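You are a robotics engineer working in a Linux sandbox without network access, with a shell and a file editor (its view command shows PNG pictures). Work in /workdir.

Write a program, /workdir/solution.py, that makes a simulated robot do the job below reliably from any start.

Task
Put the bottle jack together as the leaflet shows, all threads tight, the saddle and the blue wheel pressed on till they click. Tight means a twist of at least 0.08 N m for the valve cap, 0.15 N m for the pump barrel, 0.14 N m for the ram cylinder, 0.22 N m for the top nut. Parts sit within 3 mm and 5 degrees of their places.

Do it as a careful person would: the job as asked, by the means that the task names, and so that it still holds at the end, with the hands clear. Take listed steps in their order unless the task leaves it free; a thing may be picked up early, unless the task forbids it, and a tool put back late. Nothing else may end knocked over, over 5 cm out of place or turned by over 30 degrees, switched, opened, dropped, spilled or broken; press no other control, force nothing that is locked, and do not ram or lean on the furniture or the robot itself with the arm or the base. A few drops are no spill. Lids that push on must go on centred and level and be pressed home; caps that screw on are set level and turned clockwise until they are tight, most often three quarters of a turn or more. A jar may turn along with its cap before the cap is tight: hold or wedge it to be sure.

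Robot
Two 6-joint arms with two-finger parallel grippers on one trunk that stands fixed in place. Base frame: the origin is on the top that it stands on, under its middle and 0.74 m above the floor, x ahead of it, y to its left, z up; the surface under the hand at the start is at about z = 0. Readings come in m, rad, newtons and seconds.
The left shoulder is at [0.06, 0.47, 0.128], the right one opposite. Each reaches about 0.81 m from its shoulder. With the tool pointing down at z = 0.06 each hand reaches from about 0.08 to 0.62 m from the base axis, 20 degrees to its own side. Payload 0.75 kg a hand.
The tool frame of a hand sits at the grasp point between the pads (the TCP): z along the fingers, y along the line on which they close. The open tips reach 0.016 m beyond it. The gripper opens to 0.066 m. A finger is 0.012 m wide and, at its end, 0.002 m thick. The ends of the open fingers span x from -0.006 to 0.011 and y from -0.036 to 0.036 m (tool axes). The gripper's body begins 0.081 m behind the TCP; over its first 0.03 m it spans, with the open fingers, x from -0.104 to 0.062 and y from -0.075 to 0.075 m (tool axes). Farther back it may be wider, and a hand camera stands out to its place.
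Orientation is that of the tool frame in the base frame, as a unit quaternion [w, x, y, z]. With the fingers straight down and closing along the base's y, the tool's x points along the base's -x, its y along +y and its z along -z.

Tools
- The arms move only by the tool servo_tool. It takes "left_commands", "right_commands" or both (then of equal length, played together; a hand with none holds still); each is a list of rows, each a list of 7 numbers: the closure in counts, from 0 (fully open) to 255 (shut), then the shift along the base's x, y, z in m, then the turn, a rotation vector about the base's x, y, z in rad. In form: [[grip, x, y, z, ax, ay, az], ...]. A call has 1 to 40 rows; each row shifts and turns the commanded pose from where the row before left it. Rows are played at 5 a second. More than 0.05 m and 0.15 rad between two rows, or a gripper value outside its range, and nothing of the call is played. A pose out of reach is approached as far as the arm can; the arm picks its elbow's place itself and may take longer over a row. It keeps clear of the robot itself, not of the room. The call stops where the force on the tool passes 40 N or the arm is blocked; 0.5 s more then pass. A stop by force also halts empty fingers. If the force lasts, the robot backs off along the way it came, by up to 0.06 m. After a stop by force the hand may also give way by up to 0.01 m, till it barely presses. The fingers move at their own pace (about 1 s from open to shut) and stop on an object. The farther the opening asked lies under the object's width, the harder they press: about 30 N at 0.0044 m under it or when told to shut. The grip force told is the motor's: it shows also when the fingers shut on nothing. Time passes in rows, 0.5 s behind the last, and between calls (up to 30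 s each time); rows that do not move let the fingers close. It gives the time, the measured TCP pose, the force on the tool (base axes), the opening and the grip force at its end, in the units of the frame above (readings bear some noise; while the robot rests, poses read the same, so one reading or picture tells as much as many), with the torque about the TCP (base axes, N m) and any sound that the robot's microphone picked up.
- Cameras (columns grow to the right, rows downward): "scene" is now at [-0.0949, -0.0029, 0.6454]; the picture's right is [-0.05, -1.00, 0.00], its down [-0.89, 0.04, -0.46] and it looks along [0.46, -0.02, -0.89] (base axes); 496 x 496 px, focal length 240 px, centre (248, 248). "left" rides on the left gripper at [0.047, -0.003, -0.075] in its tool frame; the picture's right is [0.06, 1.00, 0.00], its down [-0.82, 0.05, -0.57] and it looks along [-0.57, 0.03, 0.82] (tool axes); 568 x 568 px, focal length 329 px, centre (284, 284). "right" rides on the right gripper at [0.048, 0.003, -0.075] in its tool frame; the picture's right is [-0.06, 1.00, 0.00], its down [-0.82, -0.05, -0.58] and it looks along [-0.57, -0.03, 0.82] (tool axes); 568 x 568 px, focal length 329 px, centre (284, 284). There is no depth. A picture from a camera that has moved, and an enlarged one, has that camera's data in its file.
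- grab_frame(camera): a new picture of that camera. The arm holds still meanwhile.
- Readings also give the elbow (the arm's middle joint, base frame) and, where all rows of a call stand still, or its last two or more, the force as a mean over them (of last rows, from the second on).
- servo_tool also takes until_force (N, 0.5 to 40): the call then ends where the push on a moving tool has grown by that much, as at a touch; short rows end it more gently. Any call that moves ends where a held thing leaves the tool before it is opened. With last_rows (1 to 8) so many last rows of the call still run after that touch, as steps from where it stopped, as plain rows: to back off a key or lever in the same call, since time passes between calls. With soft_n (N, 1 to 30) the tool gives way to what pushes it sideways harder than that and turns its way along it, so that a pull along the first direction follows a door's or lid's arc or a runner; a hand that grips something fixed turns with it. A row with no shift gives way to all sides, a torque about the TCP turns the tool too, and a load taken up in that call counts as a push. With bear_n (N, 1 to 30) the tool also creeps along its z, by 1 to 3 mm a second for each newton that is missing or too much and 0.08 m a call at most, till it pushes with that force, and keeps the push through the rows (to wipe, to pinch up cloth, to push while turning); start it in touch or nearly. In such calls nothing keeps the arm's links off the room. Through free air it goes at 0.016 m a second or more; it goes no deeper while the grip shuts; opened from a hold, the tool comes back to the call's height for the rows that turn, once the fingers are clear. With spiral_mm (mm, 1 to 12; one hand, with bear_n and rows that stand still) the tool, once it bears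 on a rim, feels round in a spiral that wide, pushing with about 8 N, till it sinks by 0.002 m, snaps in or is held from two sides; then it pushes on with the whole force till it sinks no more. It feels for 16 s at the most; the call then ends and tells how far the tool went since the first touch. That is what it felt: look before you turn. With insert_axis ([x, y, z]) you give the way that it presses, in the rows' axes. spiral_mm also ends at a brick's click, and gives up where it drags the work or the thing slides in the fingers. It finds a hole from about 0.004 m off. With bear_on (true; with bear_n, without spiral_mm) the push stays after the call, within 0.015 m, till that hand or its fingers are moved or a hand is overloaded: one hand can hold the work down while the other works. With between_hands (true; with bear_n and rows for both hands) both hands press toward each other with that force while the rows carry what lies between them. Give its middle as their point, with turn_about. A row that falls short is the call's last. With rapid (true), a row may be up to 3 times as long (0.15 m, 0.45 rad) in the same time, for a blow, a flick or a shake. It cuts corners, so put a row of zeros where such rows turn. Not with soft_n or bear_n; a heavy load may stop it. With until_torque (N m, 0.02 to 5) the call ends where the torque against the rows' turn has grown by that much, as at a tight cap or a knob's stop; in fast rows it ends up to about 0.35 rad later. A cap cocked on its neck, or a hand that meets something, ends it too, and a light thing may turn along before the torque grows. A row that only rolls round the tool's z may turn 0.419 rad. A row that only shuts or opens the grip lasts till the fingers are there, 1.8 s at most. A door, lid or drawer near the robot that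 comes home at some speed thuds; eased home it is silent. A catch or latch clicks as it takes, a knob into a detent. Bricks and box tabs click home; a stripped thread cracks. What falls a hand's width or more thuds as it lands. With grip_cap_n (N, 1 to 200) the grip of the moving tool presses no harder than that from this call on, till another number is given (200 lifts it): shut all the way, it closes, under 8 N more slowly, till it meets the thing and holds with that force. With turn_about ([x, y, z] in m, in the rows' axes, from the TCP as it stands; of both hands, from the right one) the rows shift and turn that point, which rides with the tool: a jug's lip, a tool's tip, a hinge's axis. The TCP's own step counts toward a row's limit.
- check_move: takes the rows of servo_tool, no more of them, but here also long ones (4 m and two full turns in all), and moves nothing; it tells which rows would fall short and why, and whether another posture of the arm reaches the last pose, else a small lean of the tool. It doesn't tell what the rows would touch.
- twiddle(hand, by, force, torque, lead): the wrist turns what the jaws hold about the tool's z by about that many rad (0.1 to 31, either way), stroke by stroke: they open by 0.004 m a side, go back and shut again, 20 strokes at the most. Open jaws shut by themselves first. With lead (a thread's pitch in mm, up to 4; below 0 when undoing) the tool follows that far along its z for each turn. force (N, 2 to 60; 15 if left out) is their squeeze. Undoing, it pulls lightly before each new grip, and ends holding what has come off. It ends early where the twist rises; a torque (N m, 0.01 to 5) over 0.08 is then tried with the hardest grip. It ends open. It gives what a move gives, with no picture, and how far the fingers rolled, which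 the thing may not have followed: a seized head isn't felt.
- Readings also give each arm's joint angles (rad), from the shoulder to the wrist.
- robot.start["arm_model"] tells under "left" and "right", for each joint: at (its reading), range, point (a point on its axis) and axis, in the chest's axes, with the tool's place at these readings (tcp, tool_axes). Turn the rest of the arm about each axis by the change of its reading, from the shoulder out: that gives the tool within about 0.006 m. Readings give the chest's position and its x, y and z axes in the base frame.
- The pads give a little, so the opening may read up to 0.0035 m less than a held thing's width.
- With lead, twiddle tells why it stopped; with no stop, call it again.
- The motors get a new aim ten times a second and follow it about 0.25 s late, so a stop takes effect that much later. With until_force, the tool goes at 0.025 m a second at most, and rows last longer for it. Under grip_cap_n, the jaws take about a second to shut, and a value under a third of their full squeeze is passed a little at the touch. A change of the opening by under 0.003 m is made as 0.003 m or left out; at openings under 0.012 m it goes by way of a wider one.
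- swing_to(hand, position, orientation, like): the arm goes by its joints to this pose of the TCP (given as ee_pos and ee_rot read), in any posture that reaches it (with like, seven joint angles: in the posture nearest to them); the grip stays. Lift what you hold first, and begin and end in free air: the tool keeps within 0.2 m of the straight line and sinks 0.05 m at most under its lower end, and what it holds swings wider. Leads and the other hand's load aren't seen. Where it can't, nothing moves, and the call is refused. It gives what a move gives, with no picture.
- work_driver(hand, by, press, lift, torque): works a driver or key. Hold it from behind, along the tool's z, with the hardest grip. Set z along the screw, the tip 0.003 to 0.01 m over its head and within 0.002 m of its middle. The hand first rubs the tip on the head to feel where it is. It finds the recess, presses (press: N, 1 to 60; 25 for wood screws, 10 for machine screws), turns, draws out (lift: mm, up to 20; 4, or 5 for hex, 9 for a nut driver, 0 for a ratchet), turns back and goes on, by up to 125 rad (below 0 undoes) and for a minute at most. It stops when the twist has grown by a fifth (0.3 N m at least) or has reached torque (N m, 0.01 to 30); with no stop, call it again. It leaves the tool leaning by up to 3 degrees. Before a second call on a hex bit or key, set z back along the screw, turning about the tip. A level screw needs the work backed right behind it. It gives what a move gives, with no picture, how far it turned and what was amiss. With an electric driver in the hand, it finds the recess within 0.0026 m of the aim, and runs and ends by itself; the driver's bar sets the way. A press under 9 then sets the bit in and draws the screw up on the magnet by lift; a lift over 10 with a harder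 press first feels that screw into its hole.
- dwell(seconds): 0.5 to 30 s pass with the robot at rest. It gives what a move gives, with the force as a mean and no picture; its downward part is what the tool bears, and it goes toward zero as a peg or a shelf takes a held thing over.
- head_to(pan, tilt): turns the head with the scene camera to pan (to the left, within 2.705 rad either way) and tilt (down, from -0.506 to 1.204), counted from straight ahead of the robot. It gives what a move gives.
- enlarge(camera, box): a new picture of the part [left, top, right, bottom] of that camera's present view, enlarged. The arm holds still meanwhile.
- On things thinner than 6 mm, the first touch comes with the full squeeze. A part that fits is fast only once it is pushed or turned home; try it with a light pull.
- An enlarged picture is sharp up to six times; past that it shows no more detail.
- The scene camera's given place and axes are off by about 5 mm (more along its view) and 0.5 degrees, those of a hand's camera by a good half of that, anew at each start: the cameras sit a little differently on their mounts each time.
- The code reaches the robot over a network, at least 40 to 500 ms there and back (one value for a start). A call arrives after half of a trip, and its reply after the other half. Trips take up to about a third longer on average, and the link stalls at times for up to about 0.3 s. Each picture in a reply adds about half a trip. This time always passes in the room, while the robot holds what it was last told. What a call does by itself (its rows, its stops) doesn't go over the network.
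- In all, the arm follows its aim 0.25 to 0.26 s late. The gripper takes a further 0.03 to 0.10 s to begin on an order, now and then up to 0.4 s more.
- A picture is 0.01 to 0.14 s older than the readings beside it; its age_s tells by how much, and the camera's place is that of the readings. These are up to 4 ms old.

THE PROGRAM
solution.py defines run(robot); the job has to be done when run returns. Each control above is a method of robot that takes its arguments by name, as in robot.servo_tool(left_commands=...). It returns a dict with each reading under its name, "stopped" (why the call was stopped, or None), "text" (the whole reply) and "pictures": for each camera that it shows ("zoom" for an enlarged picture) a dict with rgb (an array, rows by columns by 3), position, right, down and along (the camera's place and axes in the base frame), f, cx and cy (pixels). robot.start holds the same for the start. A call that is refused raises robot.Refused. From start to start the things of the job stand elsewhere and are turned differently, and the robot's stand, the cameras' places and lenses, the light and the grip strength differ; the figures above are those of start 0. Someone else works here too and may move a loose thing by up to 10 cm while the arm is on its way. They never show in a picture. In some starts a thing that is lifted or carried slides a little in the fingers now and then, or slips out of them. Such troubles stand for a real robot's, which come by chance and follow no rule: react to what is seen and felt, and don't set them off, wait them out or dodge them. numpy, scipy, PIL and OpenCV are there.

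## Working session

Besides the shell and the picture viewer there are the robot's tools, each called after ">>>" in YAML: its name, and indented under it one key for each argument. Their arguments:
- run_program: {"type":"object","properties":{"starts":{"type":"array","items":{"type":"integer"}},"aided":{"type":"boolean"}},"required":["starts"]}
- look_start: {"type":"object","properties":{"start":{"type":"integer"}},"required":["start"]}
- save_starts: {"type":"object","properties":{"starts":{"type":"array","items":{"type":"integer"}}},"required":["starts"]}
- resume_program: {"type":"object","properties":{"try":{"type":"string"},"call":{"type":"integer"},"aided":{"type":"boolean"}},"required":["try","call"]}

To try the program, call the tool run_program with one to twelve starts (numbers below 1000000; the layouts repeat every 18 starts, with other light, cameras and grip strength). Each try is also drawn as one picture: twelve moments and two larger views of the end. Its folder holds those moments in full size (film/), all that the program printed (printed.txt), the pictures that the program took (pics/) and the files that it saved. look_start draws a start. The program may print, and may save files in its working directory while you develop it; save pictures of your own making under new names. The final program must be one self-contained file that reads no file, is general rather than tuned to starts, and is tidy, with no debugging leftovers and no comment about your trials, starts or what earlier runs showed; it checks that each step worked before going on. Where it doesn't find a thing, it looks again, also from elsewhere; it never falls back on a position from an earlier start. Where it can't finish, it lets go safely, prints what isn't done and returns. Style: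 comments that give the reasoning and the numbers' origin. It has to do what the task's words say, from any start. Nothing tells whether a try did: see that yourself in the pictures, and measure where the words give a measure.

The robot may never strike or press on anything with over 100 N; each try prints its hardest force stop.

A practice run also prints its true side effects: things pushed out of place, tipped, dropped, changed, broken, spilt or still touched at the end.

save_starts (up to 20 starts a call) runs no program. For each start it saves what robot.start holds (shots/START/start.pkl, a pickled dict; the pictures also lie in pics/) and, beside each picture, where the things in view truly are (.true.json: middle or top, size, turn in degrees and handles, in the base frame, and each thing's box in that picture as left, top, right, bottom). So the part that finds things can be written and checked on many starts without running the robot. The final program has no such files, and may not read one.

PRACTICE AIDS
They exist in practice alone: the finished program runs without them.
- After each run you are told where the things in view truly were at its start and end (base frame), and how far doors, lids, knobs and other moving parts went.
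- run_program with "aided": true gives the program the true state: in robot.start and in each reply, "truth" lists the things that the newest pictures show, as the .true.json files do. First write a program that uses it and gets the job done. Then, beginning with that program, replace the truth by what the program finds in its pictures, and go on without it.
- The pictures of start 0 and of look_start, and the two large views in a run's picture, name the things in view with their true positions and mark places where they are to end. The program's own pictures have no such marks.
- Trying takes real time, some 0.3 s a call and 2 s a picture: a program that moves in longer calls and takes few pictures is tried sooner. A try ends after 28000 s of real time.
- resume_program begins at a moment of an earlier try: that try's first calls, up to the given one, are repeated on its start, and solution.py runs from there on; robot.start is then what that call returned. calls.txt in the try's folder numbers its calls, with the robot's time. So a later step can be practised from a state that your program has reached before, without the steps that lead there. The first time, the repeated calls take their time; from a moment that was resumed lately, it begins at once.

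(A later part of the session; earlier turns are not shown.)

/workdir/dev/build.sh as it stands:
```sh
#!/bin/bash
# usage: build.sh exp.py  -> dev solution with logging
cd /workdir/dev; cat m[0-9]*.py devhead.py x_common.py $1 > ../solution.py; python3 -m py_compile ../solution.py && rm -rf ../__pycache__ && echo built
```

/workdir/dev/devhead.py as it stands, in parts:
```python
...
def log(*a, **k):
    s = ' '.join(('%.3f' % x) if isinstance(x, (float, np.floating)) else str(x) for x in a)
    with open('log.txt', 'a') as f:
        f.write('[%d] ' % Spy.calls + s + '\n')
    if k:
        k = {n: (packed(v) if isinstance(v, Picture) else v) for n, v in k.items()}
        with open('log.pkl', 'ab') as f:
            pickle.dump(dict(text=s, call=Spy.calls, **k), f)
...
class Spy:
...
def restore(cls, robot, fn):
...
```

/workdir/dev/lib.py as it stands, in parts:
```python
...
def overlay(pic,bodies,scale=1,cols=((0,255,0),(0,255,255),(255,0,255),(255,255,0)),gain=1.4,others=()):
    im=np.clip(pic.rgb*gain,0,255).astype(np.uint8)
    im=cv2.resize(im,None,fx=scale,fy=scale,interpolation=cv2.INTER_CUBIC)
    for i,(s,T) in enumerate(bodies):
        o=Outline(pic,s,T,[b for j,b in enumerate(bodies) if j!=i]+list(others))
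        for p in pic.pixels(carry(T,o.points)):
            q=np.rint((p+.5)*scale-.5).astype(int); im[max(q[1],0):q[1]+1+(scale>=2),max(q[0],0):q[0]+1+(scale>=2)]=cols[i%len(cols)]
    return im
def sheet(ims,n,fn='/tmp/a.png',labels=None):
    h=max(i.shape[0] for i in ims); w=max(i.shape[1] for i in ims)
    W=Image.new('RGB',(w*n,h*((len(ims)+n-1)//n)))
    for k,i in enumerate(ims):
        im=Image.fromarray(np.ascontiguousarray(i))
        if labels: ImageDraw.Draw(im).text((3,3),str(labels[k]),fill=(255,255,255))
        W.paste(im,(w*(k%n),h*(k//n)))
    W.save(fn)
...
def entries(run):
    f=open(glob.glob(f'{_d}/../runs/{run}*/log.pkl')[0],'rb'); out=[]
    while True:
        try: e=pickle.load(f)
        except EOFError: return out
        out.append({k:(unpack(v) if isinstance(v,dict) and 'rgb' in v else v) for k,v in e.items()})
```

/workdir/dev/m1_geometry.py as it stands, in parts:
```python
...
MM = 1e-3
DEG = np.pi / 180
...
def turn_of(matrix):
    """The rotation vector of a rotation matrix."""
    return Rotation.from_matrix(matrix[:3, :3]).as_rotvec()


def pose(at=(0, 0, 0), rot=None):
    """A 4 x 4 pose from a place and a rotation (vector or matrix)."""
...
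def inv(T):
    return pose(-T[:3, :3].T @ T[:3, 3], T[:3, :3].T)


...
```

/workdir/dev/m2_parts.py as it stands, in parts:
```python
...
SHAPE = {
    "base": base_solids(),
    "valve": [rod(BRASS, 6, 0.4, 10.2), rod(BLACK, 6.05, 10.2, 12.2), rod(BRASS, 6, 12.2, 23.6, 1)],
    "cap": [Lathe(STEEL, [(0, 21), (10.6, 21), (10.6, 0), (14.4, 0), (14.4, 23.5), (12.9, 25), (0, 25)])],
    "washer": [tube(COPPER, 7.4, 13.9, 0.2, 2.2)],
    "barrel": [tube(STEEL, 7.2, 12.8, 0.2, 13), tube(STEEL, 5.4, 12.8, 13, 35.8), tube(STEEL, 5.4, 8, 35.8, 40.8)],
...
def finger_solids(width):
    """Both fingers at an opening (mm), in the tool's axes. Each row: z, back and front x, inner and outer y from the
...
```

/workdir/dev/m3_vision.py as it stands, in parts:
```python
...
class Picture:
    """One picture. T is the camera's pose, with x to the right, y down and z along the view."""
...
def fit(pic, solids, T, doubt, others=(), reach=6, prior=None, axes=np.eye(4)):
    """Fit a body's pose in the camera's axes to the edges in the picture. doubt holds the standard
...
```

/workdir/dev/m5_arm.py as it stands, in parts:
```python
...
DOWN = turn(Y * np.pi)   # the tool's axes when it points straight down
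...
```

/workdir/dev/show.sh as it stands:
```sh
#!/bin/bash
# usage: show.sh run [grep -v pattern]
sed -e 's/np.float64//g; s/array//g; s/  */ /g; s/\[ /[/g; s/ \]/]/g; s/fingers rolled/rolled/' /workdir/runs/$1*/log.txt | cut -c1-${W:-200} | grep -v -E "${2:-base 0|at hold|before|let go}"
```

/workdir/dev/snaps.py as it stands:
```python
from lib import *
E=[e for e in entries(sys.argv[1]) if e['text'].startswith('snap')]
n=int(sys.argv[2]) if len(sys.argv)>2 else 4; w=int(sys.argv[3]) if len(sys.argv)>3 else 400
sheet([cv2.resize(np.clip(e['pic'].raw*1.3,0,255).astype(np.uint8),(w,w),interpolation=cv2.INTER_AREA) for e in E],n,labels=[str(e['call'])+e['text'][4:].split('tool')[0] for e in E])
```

```bash
cd /workdir/dev; ./show.sh 021 "xxx"; export OMP_NUM_THREADS=1; python3 snaps.py 021
```

```text
[223] plan washer 0.502 left tilts [0, 0] to [281.37 -5.99 17.]
[225] refind washer 0.955 [-6.43 3.83 0.] 0.014
[231] at hold [0.1 0.62 0.04 -2.04 0.89 -4.6]
[232] gripped 26.600 [1.18 0.09 0.82 -1. 4.75 -4.6]
[237] load washer 0.000 ((0.2), ([-0.07, -0.01, -0.04, 0. , -0.01, 0.])) ((0.3), ([-2.25, -0.04, -1.04, 0. , -1.08, 0.]))
[237] base 0.243 [-0.13 -0.24 0.83 -0.08 -0.14 1.27]
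[243] before 18.800 [-0.13 -0.01 0.7] [0.06 -0.05 0.04]
[244] load washer 0.000 ((0.18), ([-0.25, 0. , -0.08, 0. , 0.01, -0.])) ((0.39), ([-1.9 , 0.17, -0.93, -0.01, 0.06, -0.02]))
[244] base 0.188 [-0.08 -0.41 -0.57 0.04 -0.06 1.13]
[250] before 15.800 [0.48 -0.49 0.1] [-0.14 -0.08 -0.12]
[251] in left 15.8 side [0.43 -0.51 0.] tilt [-0.06 -0.16 0.36] F [-1.1 0.7 12.2] w 0.0 
[252] bear left 15.9 side [0.38 -0.41 0.] tilt [0.1 -0.16 0.37] F [-1.05 2. 6.73] w 0.0 
[253] snap washer down tool [62.06 1.14 46.14] w 0.0 [-1.05 2. 6.73] []
[255] let go [282.67 -1.83 46.15] [0.5 -0.45 -0.38]
[258] after []
[258] saved 4
[258] plan seal 0.518 left tilts [0, 0] to [280.6 86.01 17.]
[260] refind seal 0.929 [-7.06 4.45 0.] -2.090
[265] at hold [0.38 0.04 0.09 0.87 -0.01 -0.11]
[266] gripped 3.700 [0.13 1.37 -0.29 -7.61 0.45 -0.11]
[271] load seal 3.700 ((0.32), ([0.81, 0.24, 0.5 , -0.06, 0.07, 0.06])) ((0.77), ([2.03, -0.21, 1.19, 0.3 , -0.99, 0.1]))
[271] base 0.544 [1.69 0.23 0.52 -0.14 -0.22 -0.3]
[277] before 17.200 [-0.12 0.44 -0.53] [-0.14 -0.03 -0.29]
[278] load seal 3.700 ((0.71), ([-0.01, 0.01, -0.01, -0. , -0.05, -0.])) ((0.71), ([0. , -0. , -0.06, -0.08, -0.32, -0.]))
[278] base 0.589 [0.23 0.18 0.22 0.19 -0.4 -0.08]
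[284] before 14.200 [0.28 -0.15 0.89] [0. 0.06 0.19]
[285] snap before tool [-31.18 -24.51 49.89] w 3.7 [-2.5 4.2 -1.3] [([-25.0, -2.0, 35.0], 2)]
[285] saved seal
[286] in left 11.6 side [0.26 -0.33 0.] tilt [0.25 0.3 0.04] F [0.8 -0.6 4.3] w 3.7 
[287] bear left 10.0 side [0.56 -0.53 0.] tilt [0.25 0.47 -0.04] F [0.3 -0.07 5.03] w 3.3 
[288] bear left 9.6 side [0.56 -0.53 0.] tilt [0.25 0.47 -0.04] F [-0.25 0.4 5.68] w 3.3 
[289] snap down tool [-30.81 -24.32 44.3] w 3.3 [-0.25 0.4 5.68] [([-25.0, -2.0, 30.0], 2)]
[292] snap open 8 tool [-32.1 -25.93 44.22] w 7.0 [-0.8 1.61 1.2] [([-25.0, -2.0, 30.0], 2)]
[294] snap open 13 tool [-31.27 -28.7 44.13] w 12.9 [-1.33 1.43 2.3] [([-25.0, -2.0, 30.0], 2)]
[296] snap up 8 tool [-31.14 -26.18 53.89] w 12.9 [0.3 -0.9 -2.2] [([-25.0, -2.0, 30.0], 2)]
[298] snap up 28 tool [-30.54 -24.52 74.91] w 12.9 [0.5 -1.4 -3.3] [([-25.0, -2.0, 30.0], 2)]
```

View /tmp/a.png

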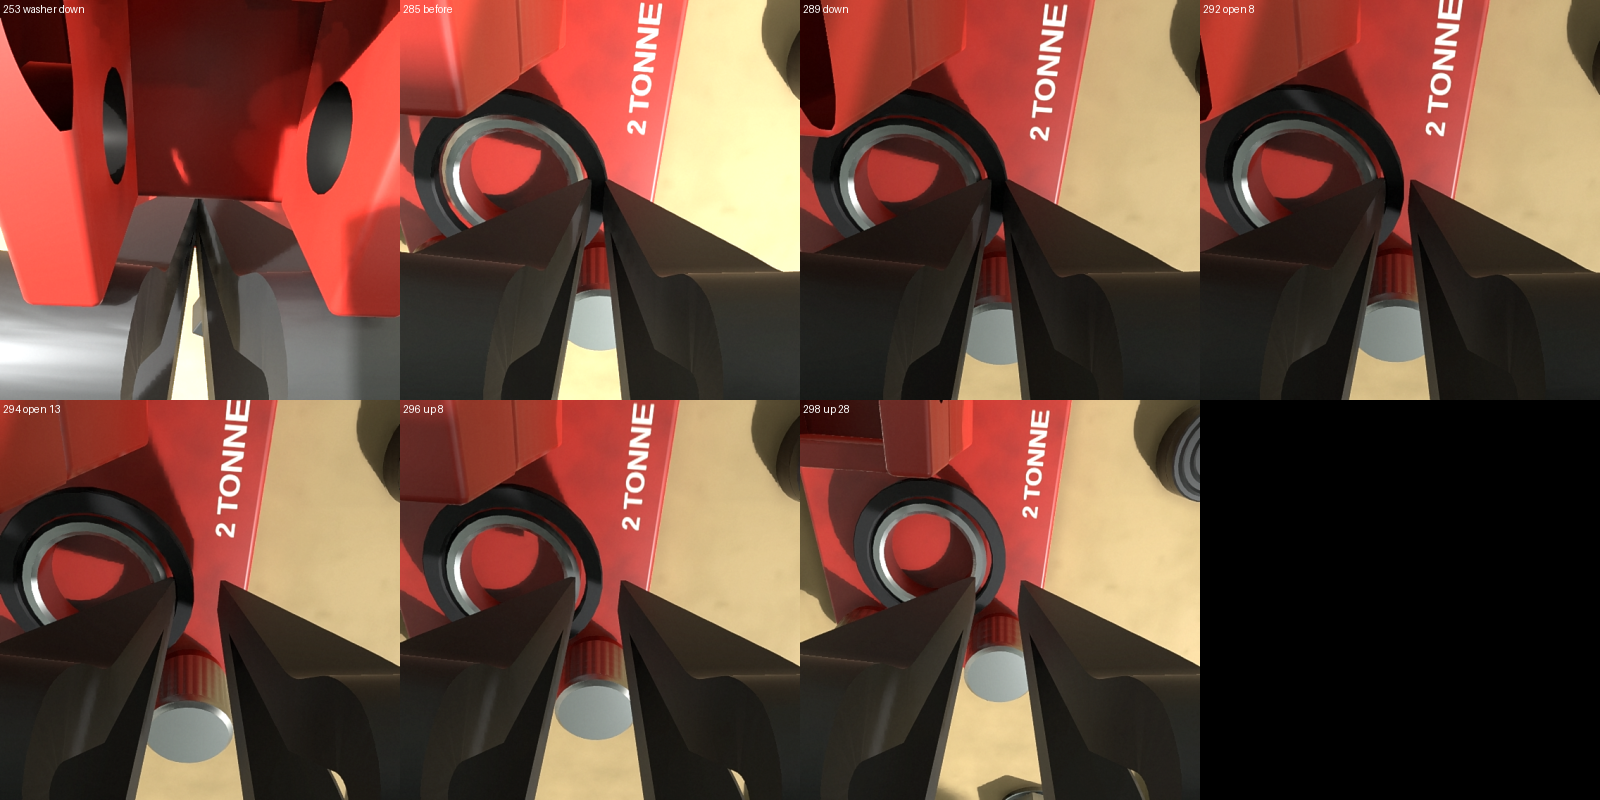

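```bash
cd /workdir/dev; ./show.sh 012 xxx | head -20;  grep -A1 -E "^\[(232|233|234)\]" ../runs/021_start3/replies.txt | cut -c1-420
```

```text
[43] look cylinder 0.809 [117.92 237.03 15.39]
[49] cyl 17 3 [-0.1 0.19 0.48 -1.87 -1.89 -2.64] width 30.700 33.600 [0.62 -0.27 0.47 3.49 1.61 2.97]
[54] cyl 15 3 [0.15 -0.38 0.16 2.22 0.03 0.16] width 30.700 33.100 [-0.31 -0.18 -0.32 -0.27 -3.12 0.17]
[62] cyl 13 6 [0.96 -0.69 0.44 0.31 4.08 7.36] width 30.700 32.400 [0.85 -0.21 0.34 0.26 4.07 -4.21]
[70] cyl 10 6 [0.36 0.59 -0.27 -2.28 0.92 -18.23] width 30.700 33.600 [0.48 0.51 -0.28 -1. 2.49 -12.62]
[77] cyl 7 5 [0.46 0.29 0.2 0.68 1.27 0.19] width 30.700 32.900 [0.48 0.19 0.1 0.67 1.27 0.19]
[80] cyl 4 1 [-0.18 0. 0.38 6.73 -0.84 1.75] width 30.700 32.800 [0.46 -0.05 0.87 6.39 1.96 3.]
[83] cyl 2 1 [-0.36 0.39 -0.04 0.66 1.27 -5.42] width 30.700 33.100 [-0.58 0.04 0.26 -2.22 0.91 -6.98]
[87] look cap 0.905 [265.15 201.64 12.5]
[93] cap 0 3 [0.38 -0.4 0.04 2.53 -0.1 2.32] width 28.100 33.000 [-0.31 -0.23 0.23 0.76 0.86 2.32]
[97] look cap 0.890 [264.67 201.23 12.5]
[106] cap 4 6 [-0.33 -0.01 -0.15 -3. -1.67 -0.39] width 28.100 33.100 [0.47 -0.34 -0.26 0.7 0.86 -2.15]
[110] look cap 0.894 [263.77 200.79 12.5]
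[120] cap 8 7 [-0.27 0.13 -0.04 0.51 -3.61 0.58] width 27.800 33.000 [0.05 -0.01 -0.15 0.67 0.86 0.57]
[124] look cap 0.896 [263.47 200.58 12.5]
[131] cap -3 4 [0.12 -0.33 0.13 0.69 0.86 0.58] width 27.800 33.100 [0.26 -0.36 0.23 0.67 0.86 -2.14]
[135] look cap 0.891 [262.62 200.13 12.5]
[142] cap -6 4 [0.38 0.01 0.32 -1.11 1.83 -2.13] width 26.600 33.300 [-0.15 -0.09 0.03 0.65 0.87 -2.14]
[150] before [-1.84 3.66 -1.56]
[151] width 23.700
[232] servo_tool {'left_commands': 1, 'grip_cap_n': 8}
    clock: 620.4 | left_ee_pos: [0.4278, 0.3204, 0.0336] | left_force: [2.3, 0.1, 0.7] | left_mean force: [1.7, -0.76, 0.69] | left_moment: [0.12, 0.14, -0.04] | left_width: 0.0266 | left_grasp_force: 8.5
[233] servo_tool {'left_commands': 1}
    clock: 622.1 | left_ee_pos: [0.4294, 0.3196, 0.0385] | left_force: [1.5, 0.1, 0.2] | left_moment: [0.09, 0.09, -0.03] | left_width: 0.0085 | left_grasp_force: 0.0 | stopped in row 1 (left hand): the held thing left the tool; the commanded pose is now the measured one
[234] servo_tool {'left_commands': 1}
    clock: 623.0 | left_ee_pos: [0.4269, 0.3207, 0.039] | left_force: [2.3, -1.0, -3.6] | left_moment: [-0.01, -0.15, 0.05] | left_width: 0.0 | left_grasp_force: 25.4
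```

```bash
cd /workdir/dev; cat > x_raw.py <<'E'

def run(robot):
    robot = Spy(robot)
    def snap(what, r):
        s = robot.enlarge(camera='left', box=[204, 160, 364, 320])
        log('snap', what, 'tool', r['left_ee_pos'], r['left_width'], r['left_grasp_force'], r['stopped'], [(x['centre'], x['tilt'], x['yaw']) for x in Spy.truth if 'washer' in x['name']], pic=Picture(s['pictures']['zoom']))
    snap('open', robot.start)
    snap('grip', robot.servo_tool(left_commands=[[255, 0, 0, 0, 0, 0, 0]], grip_cap_n=8))
    snap('wait', robot.servo_tool(left_commands=[[255, 0, 0, 0, 0, 0, 0]] * 5))
    for k in range(5):
        snap('up', robot.servo_tool(left_commands=[[255, 0, 0, 0.003, 0, 0, 0]]))
E
./build.sh x_raw.py
```

```text
built
```

>>> resume_program:
  try: "021_start3"
  call: 231
  aided: true

```text
start 3: the program ran to its end; ended at 630 s after 15 calls; force stops 0; side effects: none; picture: runs/022_start3/film.png
truly, at the start (base frame, m): jack base middle [0.279, 0.058, 0.051], turned -90.0 degrees; check valve middle [0.366, 0.176, 0.012], turned -30.0 degrees; copper washer middle [0.428, 0.322, 0.017], turned -96.0 degrees; return spring middle [0.36, -0.166, 0.01], turned -20.0 degrees; pump plunger middle [0.474, 0.128, 0.021], turned -127.0 degrees; tank seal middle [0.461, 0.458, 0.019], turned -96.0 degrees; tank seal middle [0.452, 0.378, 0.019], turned -96.0 degrees; jack ram middle [0.52, -0.152, 0.073], turned -67.0 degrees; oil tank middle [0.351, 0.475, 0.045], turned -175.0 degrees; pump lever middle [0.332, -0.095, 0.009], turned -26.0 degrees; pivot pin middle [0.462, 0.024, 0.01], turned 169.0 degrees; jack handle middle [0.338, -0.255, 0.011], turned 33.0 degrees; valve cap middle [0.312, 0.394, 0.013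], turned 166.0 degrees; valve cap middle [0.265, 0.199, 0.013], turned 84.0 degrees; pump barrel middle [0.449, -0.07, 0.013], turned -138.0 degrees; ram cylinder middle [0.118, 0.239, 0.015], turned 104.0 degrees
truly, at the end (base frame, m): jack base middle [0.28, 0.055, 0.051], turned -90.0 degrees; copper washer middle [0.428, 0.32, 0.017], turned -90.0 degrees; return spring middle [0.36, -0.166, 0.01], turned -20.0 degrees; pump plunger middle [0.474, 0.128, 0.021], turned -127.0 degrees; tank seal middle [0.461, 0.455, 0.019], turned -95.0 degrees; tank seal middle [0.453, 0.376, 0.019], turned -95.0 degrees; jack ram middle [0.52, -0.152, 0.073], turned -67.0 degrees; oil tank middle [0.351, 0.475, 0.045], turned -175.0 degrees; pump lever middle [0.332, -0.095, 0.009], turned -26.0 degrees; pivot pin middle [0.462, 0.024, 0.01], turned 169.0 degrees; jack handle middle [0.338, -0.255, 0.011], turned 33.0 degrees; valve cap middle [0.251, 0.122, 0.036], turned 61.0 degrees; valve cap middle [0.309, 0.122, 0.036], turned 61.0 degrees; pump barrel middle [0.449, -0.07, 0.013], turned -138.0 degrees; ram cylinder middle [0.118, 0.239, 0.015], turned 104.0 degrees; top nut middle [0.214, 0.294, 0.013], turned -81.0 degrees
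```

```bash
cd /workdir/dev; ./show.sh 022 "xxx"; export OMP_NUM_THREADS=1; python3 snaps.py 022
```

```text
[1] snap open tool [0.4291, 0.3202, 0.0346] 0.044 0.000 None [([0.428, 0.322, 0.017], 0, -96.0)]
[3] snap grip tool [0.4277, 0.3203, 0.0336] 0.027 8.200 None [([0.427, 0.322, 0.017], 0, -90.0)]
[5] snap wait tool [0.4276, 0.3203, 0.0335] 0.027 8.600 None [([0.427, 0.322, 0.017], 0, -90.0)]
[7] snap up tool [0.4272, 0.3205, 0.0335] 0.027 8.500 None [([0.427, 0.322, 0.017], 0, -90.0)]
[9] snap up tool [0.4255, 0.3213, 0.0336] 0.027 9.600 None [([0.426, 0.323, 0.017], 0, -91.0)]
[11] snap up tool [0.4243, 0.3215, 0.036] 0.011 5.600 stopped in row 1 (left hand): the held thing left the tool; the commanded pose is now the measured one [([0.425, 0.322, 0.017], 0, -91.0)]
[13] snap up tool [0.4232, 0.3222, 0.0362] 0.000 25.800 stopped in row 1 (left hand): the held thing left the tool; the commanded pose is now the measured one [([0.428, 0.32, 0.017], 0, -90.0)]
[15] snap up tool [0.423, 0.3222, 0.0362] 0.000 26.400 None [([0.428, 0.32, 0.017], 0, -90.0)]
```

View /tmp/a.png

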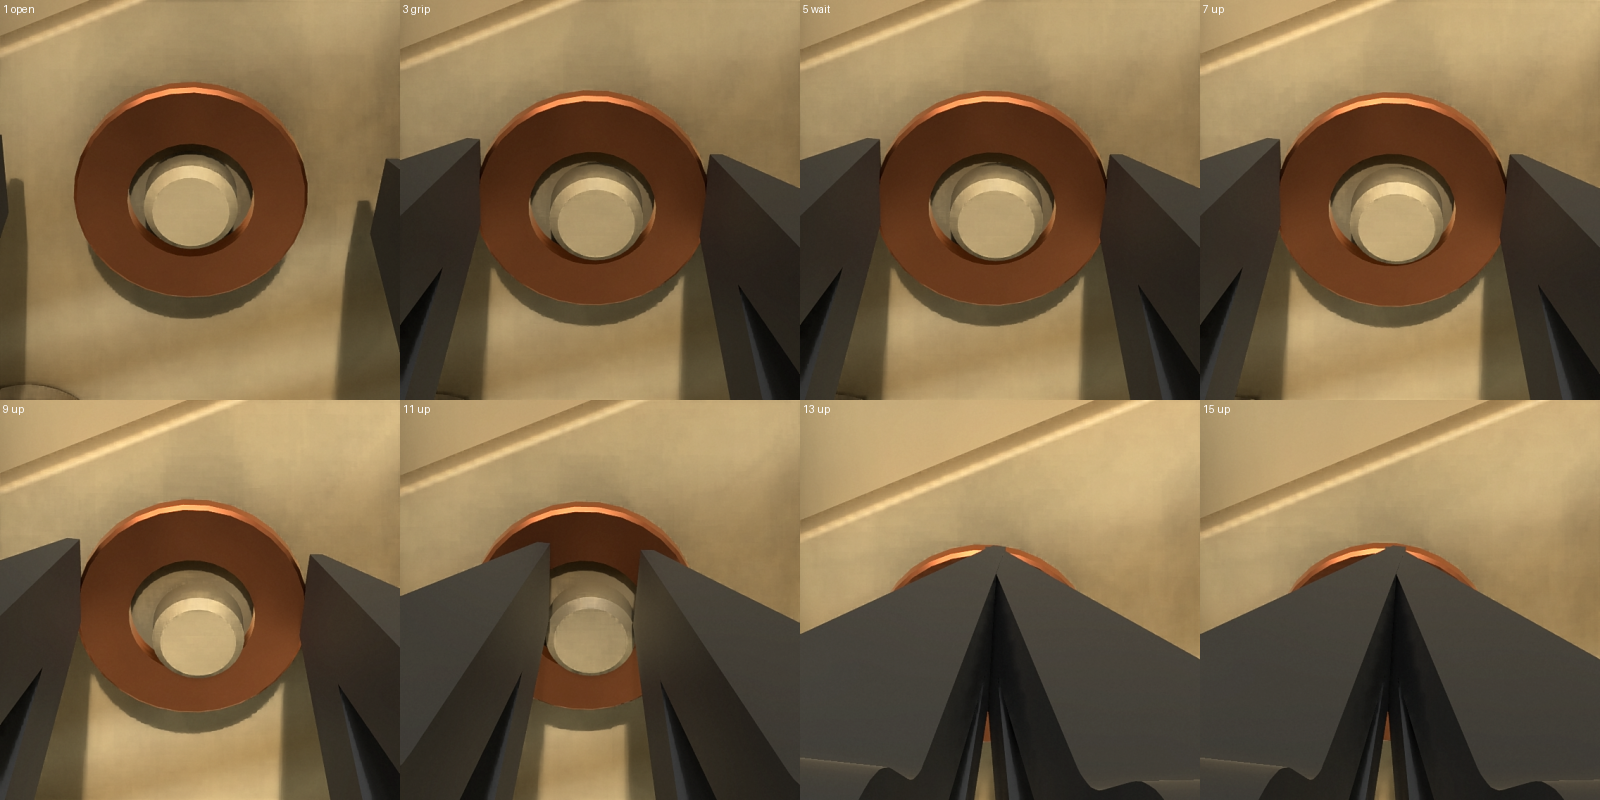

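```bash
cd /workdir/dev; export OMP_NUM_THREADS=1; python3 - <<'E'
from lib import *
class R: start=pickle.load(open(f'../shots/3/start.pkl','rb'))
b=restore(Bench,R,'../runs/017_start3/state_3.pkl'); arm=b.arms['left']
E=[e for e in entries('022') if e['text'].startswith('snap')]
ims=[]
for e,w in ((E[2],26.7),(E[6],0)):
    p=e['pic']; print(p.f,p.centre,p.size)
    T=inv(arm.mount)@pose((0.002,0,0.014),DOWN)
    F=(finger_solids(round(w)),inv(arm.mount))
    if w:
        for r in (60,30,10): T,share,info=fit(p,SHAPE['washer'],T,[5*MM]*3+[0.02]*3,[F],r)
        print(share,(arm.mount@T)[:3,3]*1e3, turn_of(arm.mount@T@inv(pose(rot=DOWN)))/DEG)
    ims.append(overlay(p,[F]+([(SHAPE['washer'],T)] if w else []),scale=800/p.size[0]))
sheet(ims,2)
print(arm.told_mount, arm.mount)
E
```

```text
1168.2 [283.5 439.7] [568 568]
0.6117180321827522 [ 0.19 -0.56 18.27] [ 0.11  4.04 -0.01]
1168.2 [283.5 439.7] [568 568]
[[ 0.06 -0.82 -0.57  0.05]
 [ 1.    0.05  0.03 -0.  ]
 [ 0.   -0.57  0.82 -0.08]
 [ 0.    0.    0.    1.  ]] [[ 0.06 -0.82 -0.57  0.05]
 [ 1.    0.05  0.03 -0.  ]
 [ 0.   -0.58  0.82 -0.07]
 [ 0.    0.    0.    1.  ]]
```

View /tmp/a.png

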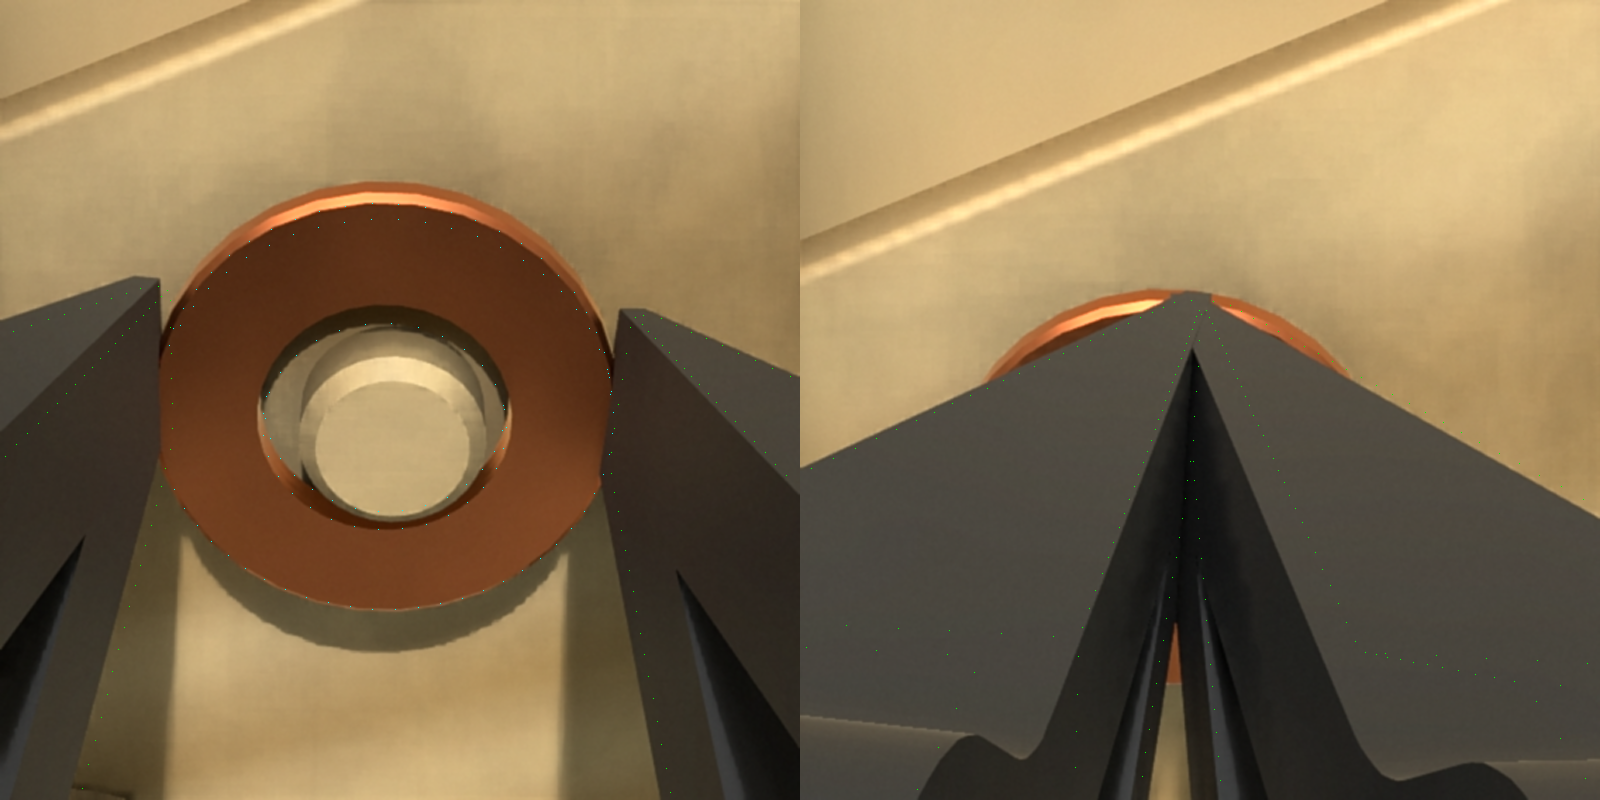

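```bash
cd /workdir; ls dev; wc -l dev/m*.py dev/x_*.py dev/devhead.py; ls runs | tail -30
```

```text
ba.py
basefit.pkl
basefit.py
basefit2.py
basefit3.pkl
basefit3.py
build.sh
devhead.py
dims.txt
fing.py
fing2.py
kin.py
kin2.py
layouts.pkl
lib.py
m1_geometry.py
m2_parts.py
m3_vision.py
m4_find.py
m5_arm.py
m6_room.py
m7_bench.py
m8_plan.py
m9_job.py
show.sh
snaps.py
t_dims.py
t_find.py
t_hyst.py
t_plan.py
t_room.py
x_close.py
x_common.py
x_drag.py
x_probe.py
x_raw.py
x_ring.py
x_step.py
  257 dev/m1_geometry.py
  143 dev/m2_parts.py
  134 dev/m3_vision.py
  195 dev/m4_find.py
  172 dev/m5_arm.py
  120 dev/m6_room.py
  234 dev/m7_bench.py
  187 dev/m8_plan.py
  144 dev/m9_job.py
   38 dev/x_close.py
   37 dev/x_common.py
   31 dev/x_drag.py
   47 dev/x_probe.py
   11 dev/x_raw.py
   24 dev/x_ring.py
   50 dev/x_step.py
   62 dev/devhead.py
 1886 total
002_start1
003_start0
004_start0
005_start0
006_start3
006_start7
007_start7
008_start3
008_start7
009_start3
009_start7
010_start3
011_start3
012_start3
013_start3
014_start3
015_start3
016_start3
017_start3
018_start3
019_start3
020_start3
021_start3
022_start3
```

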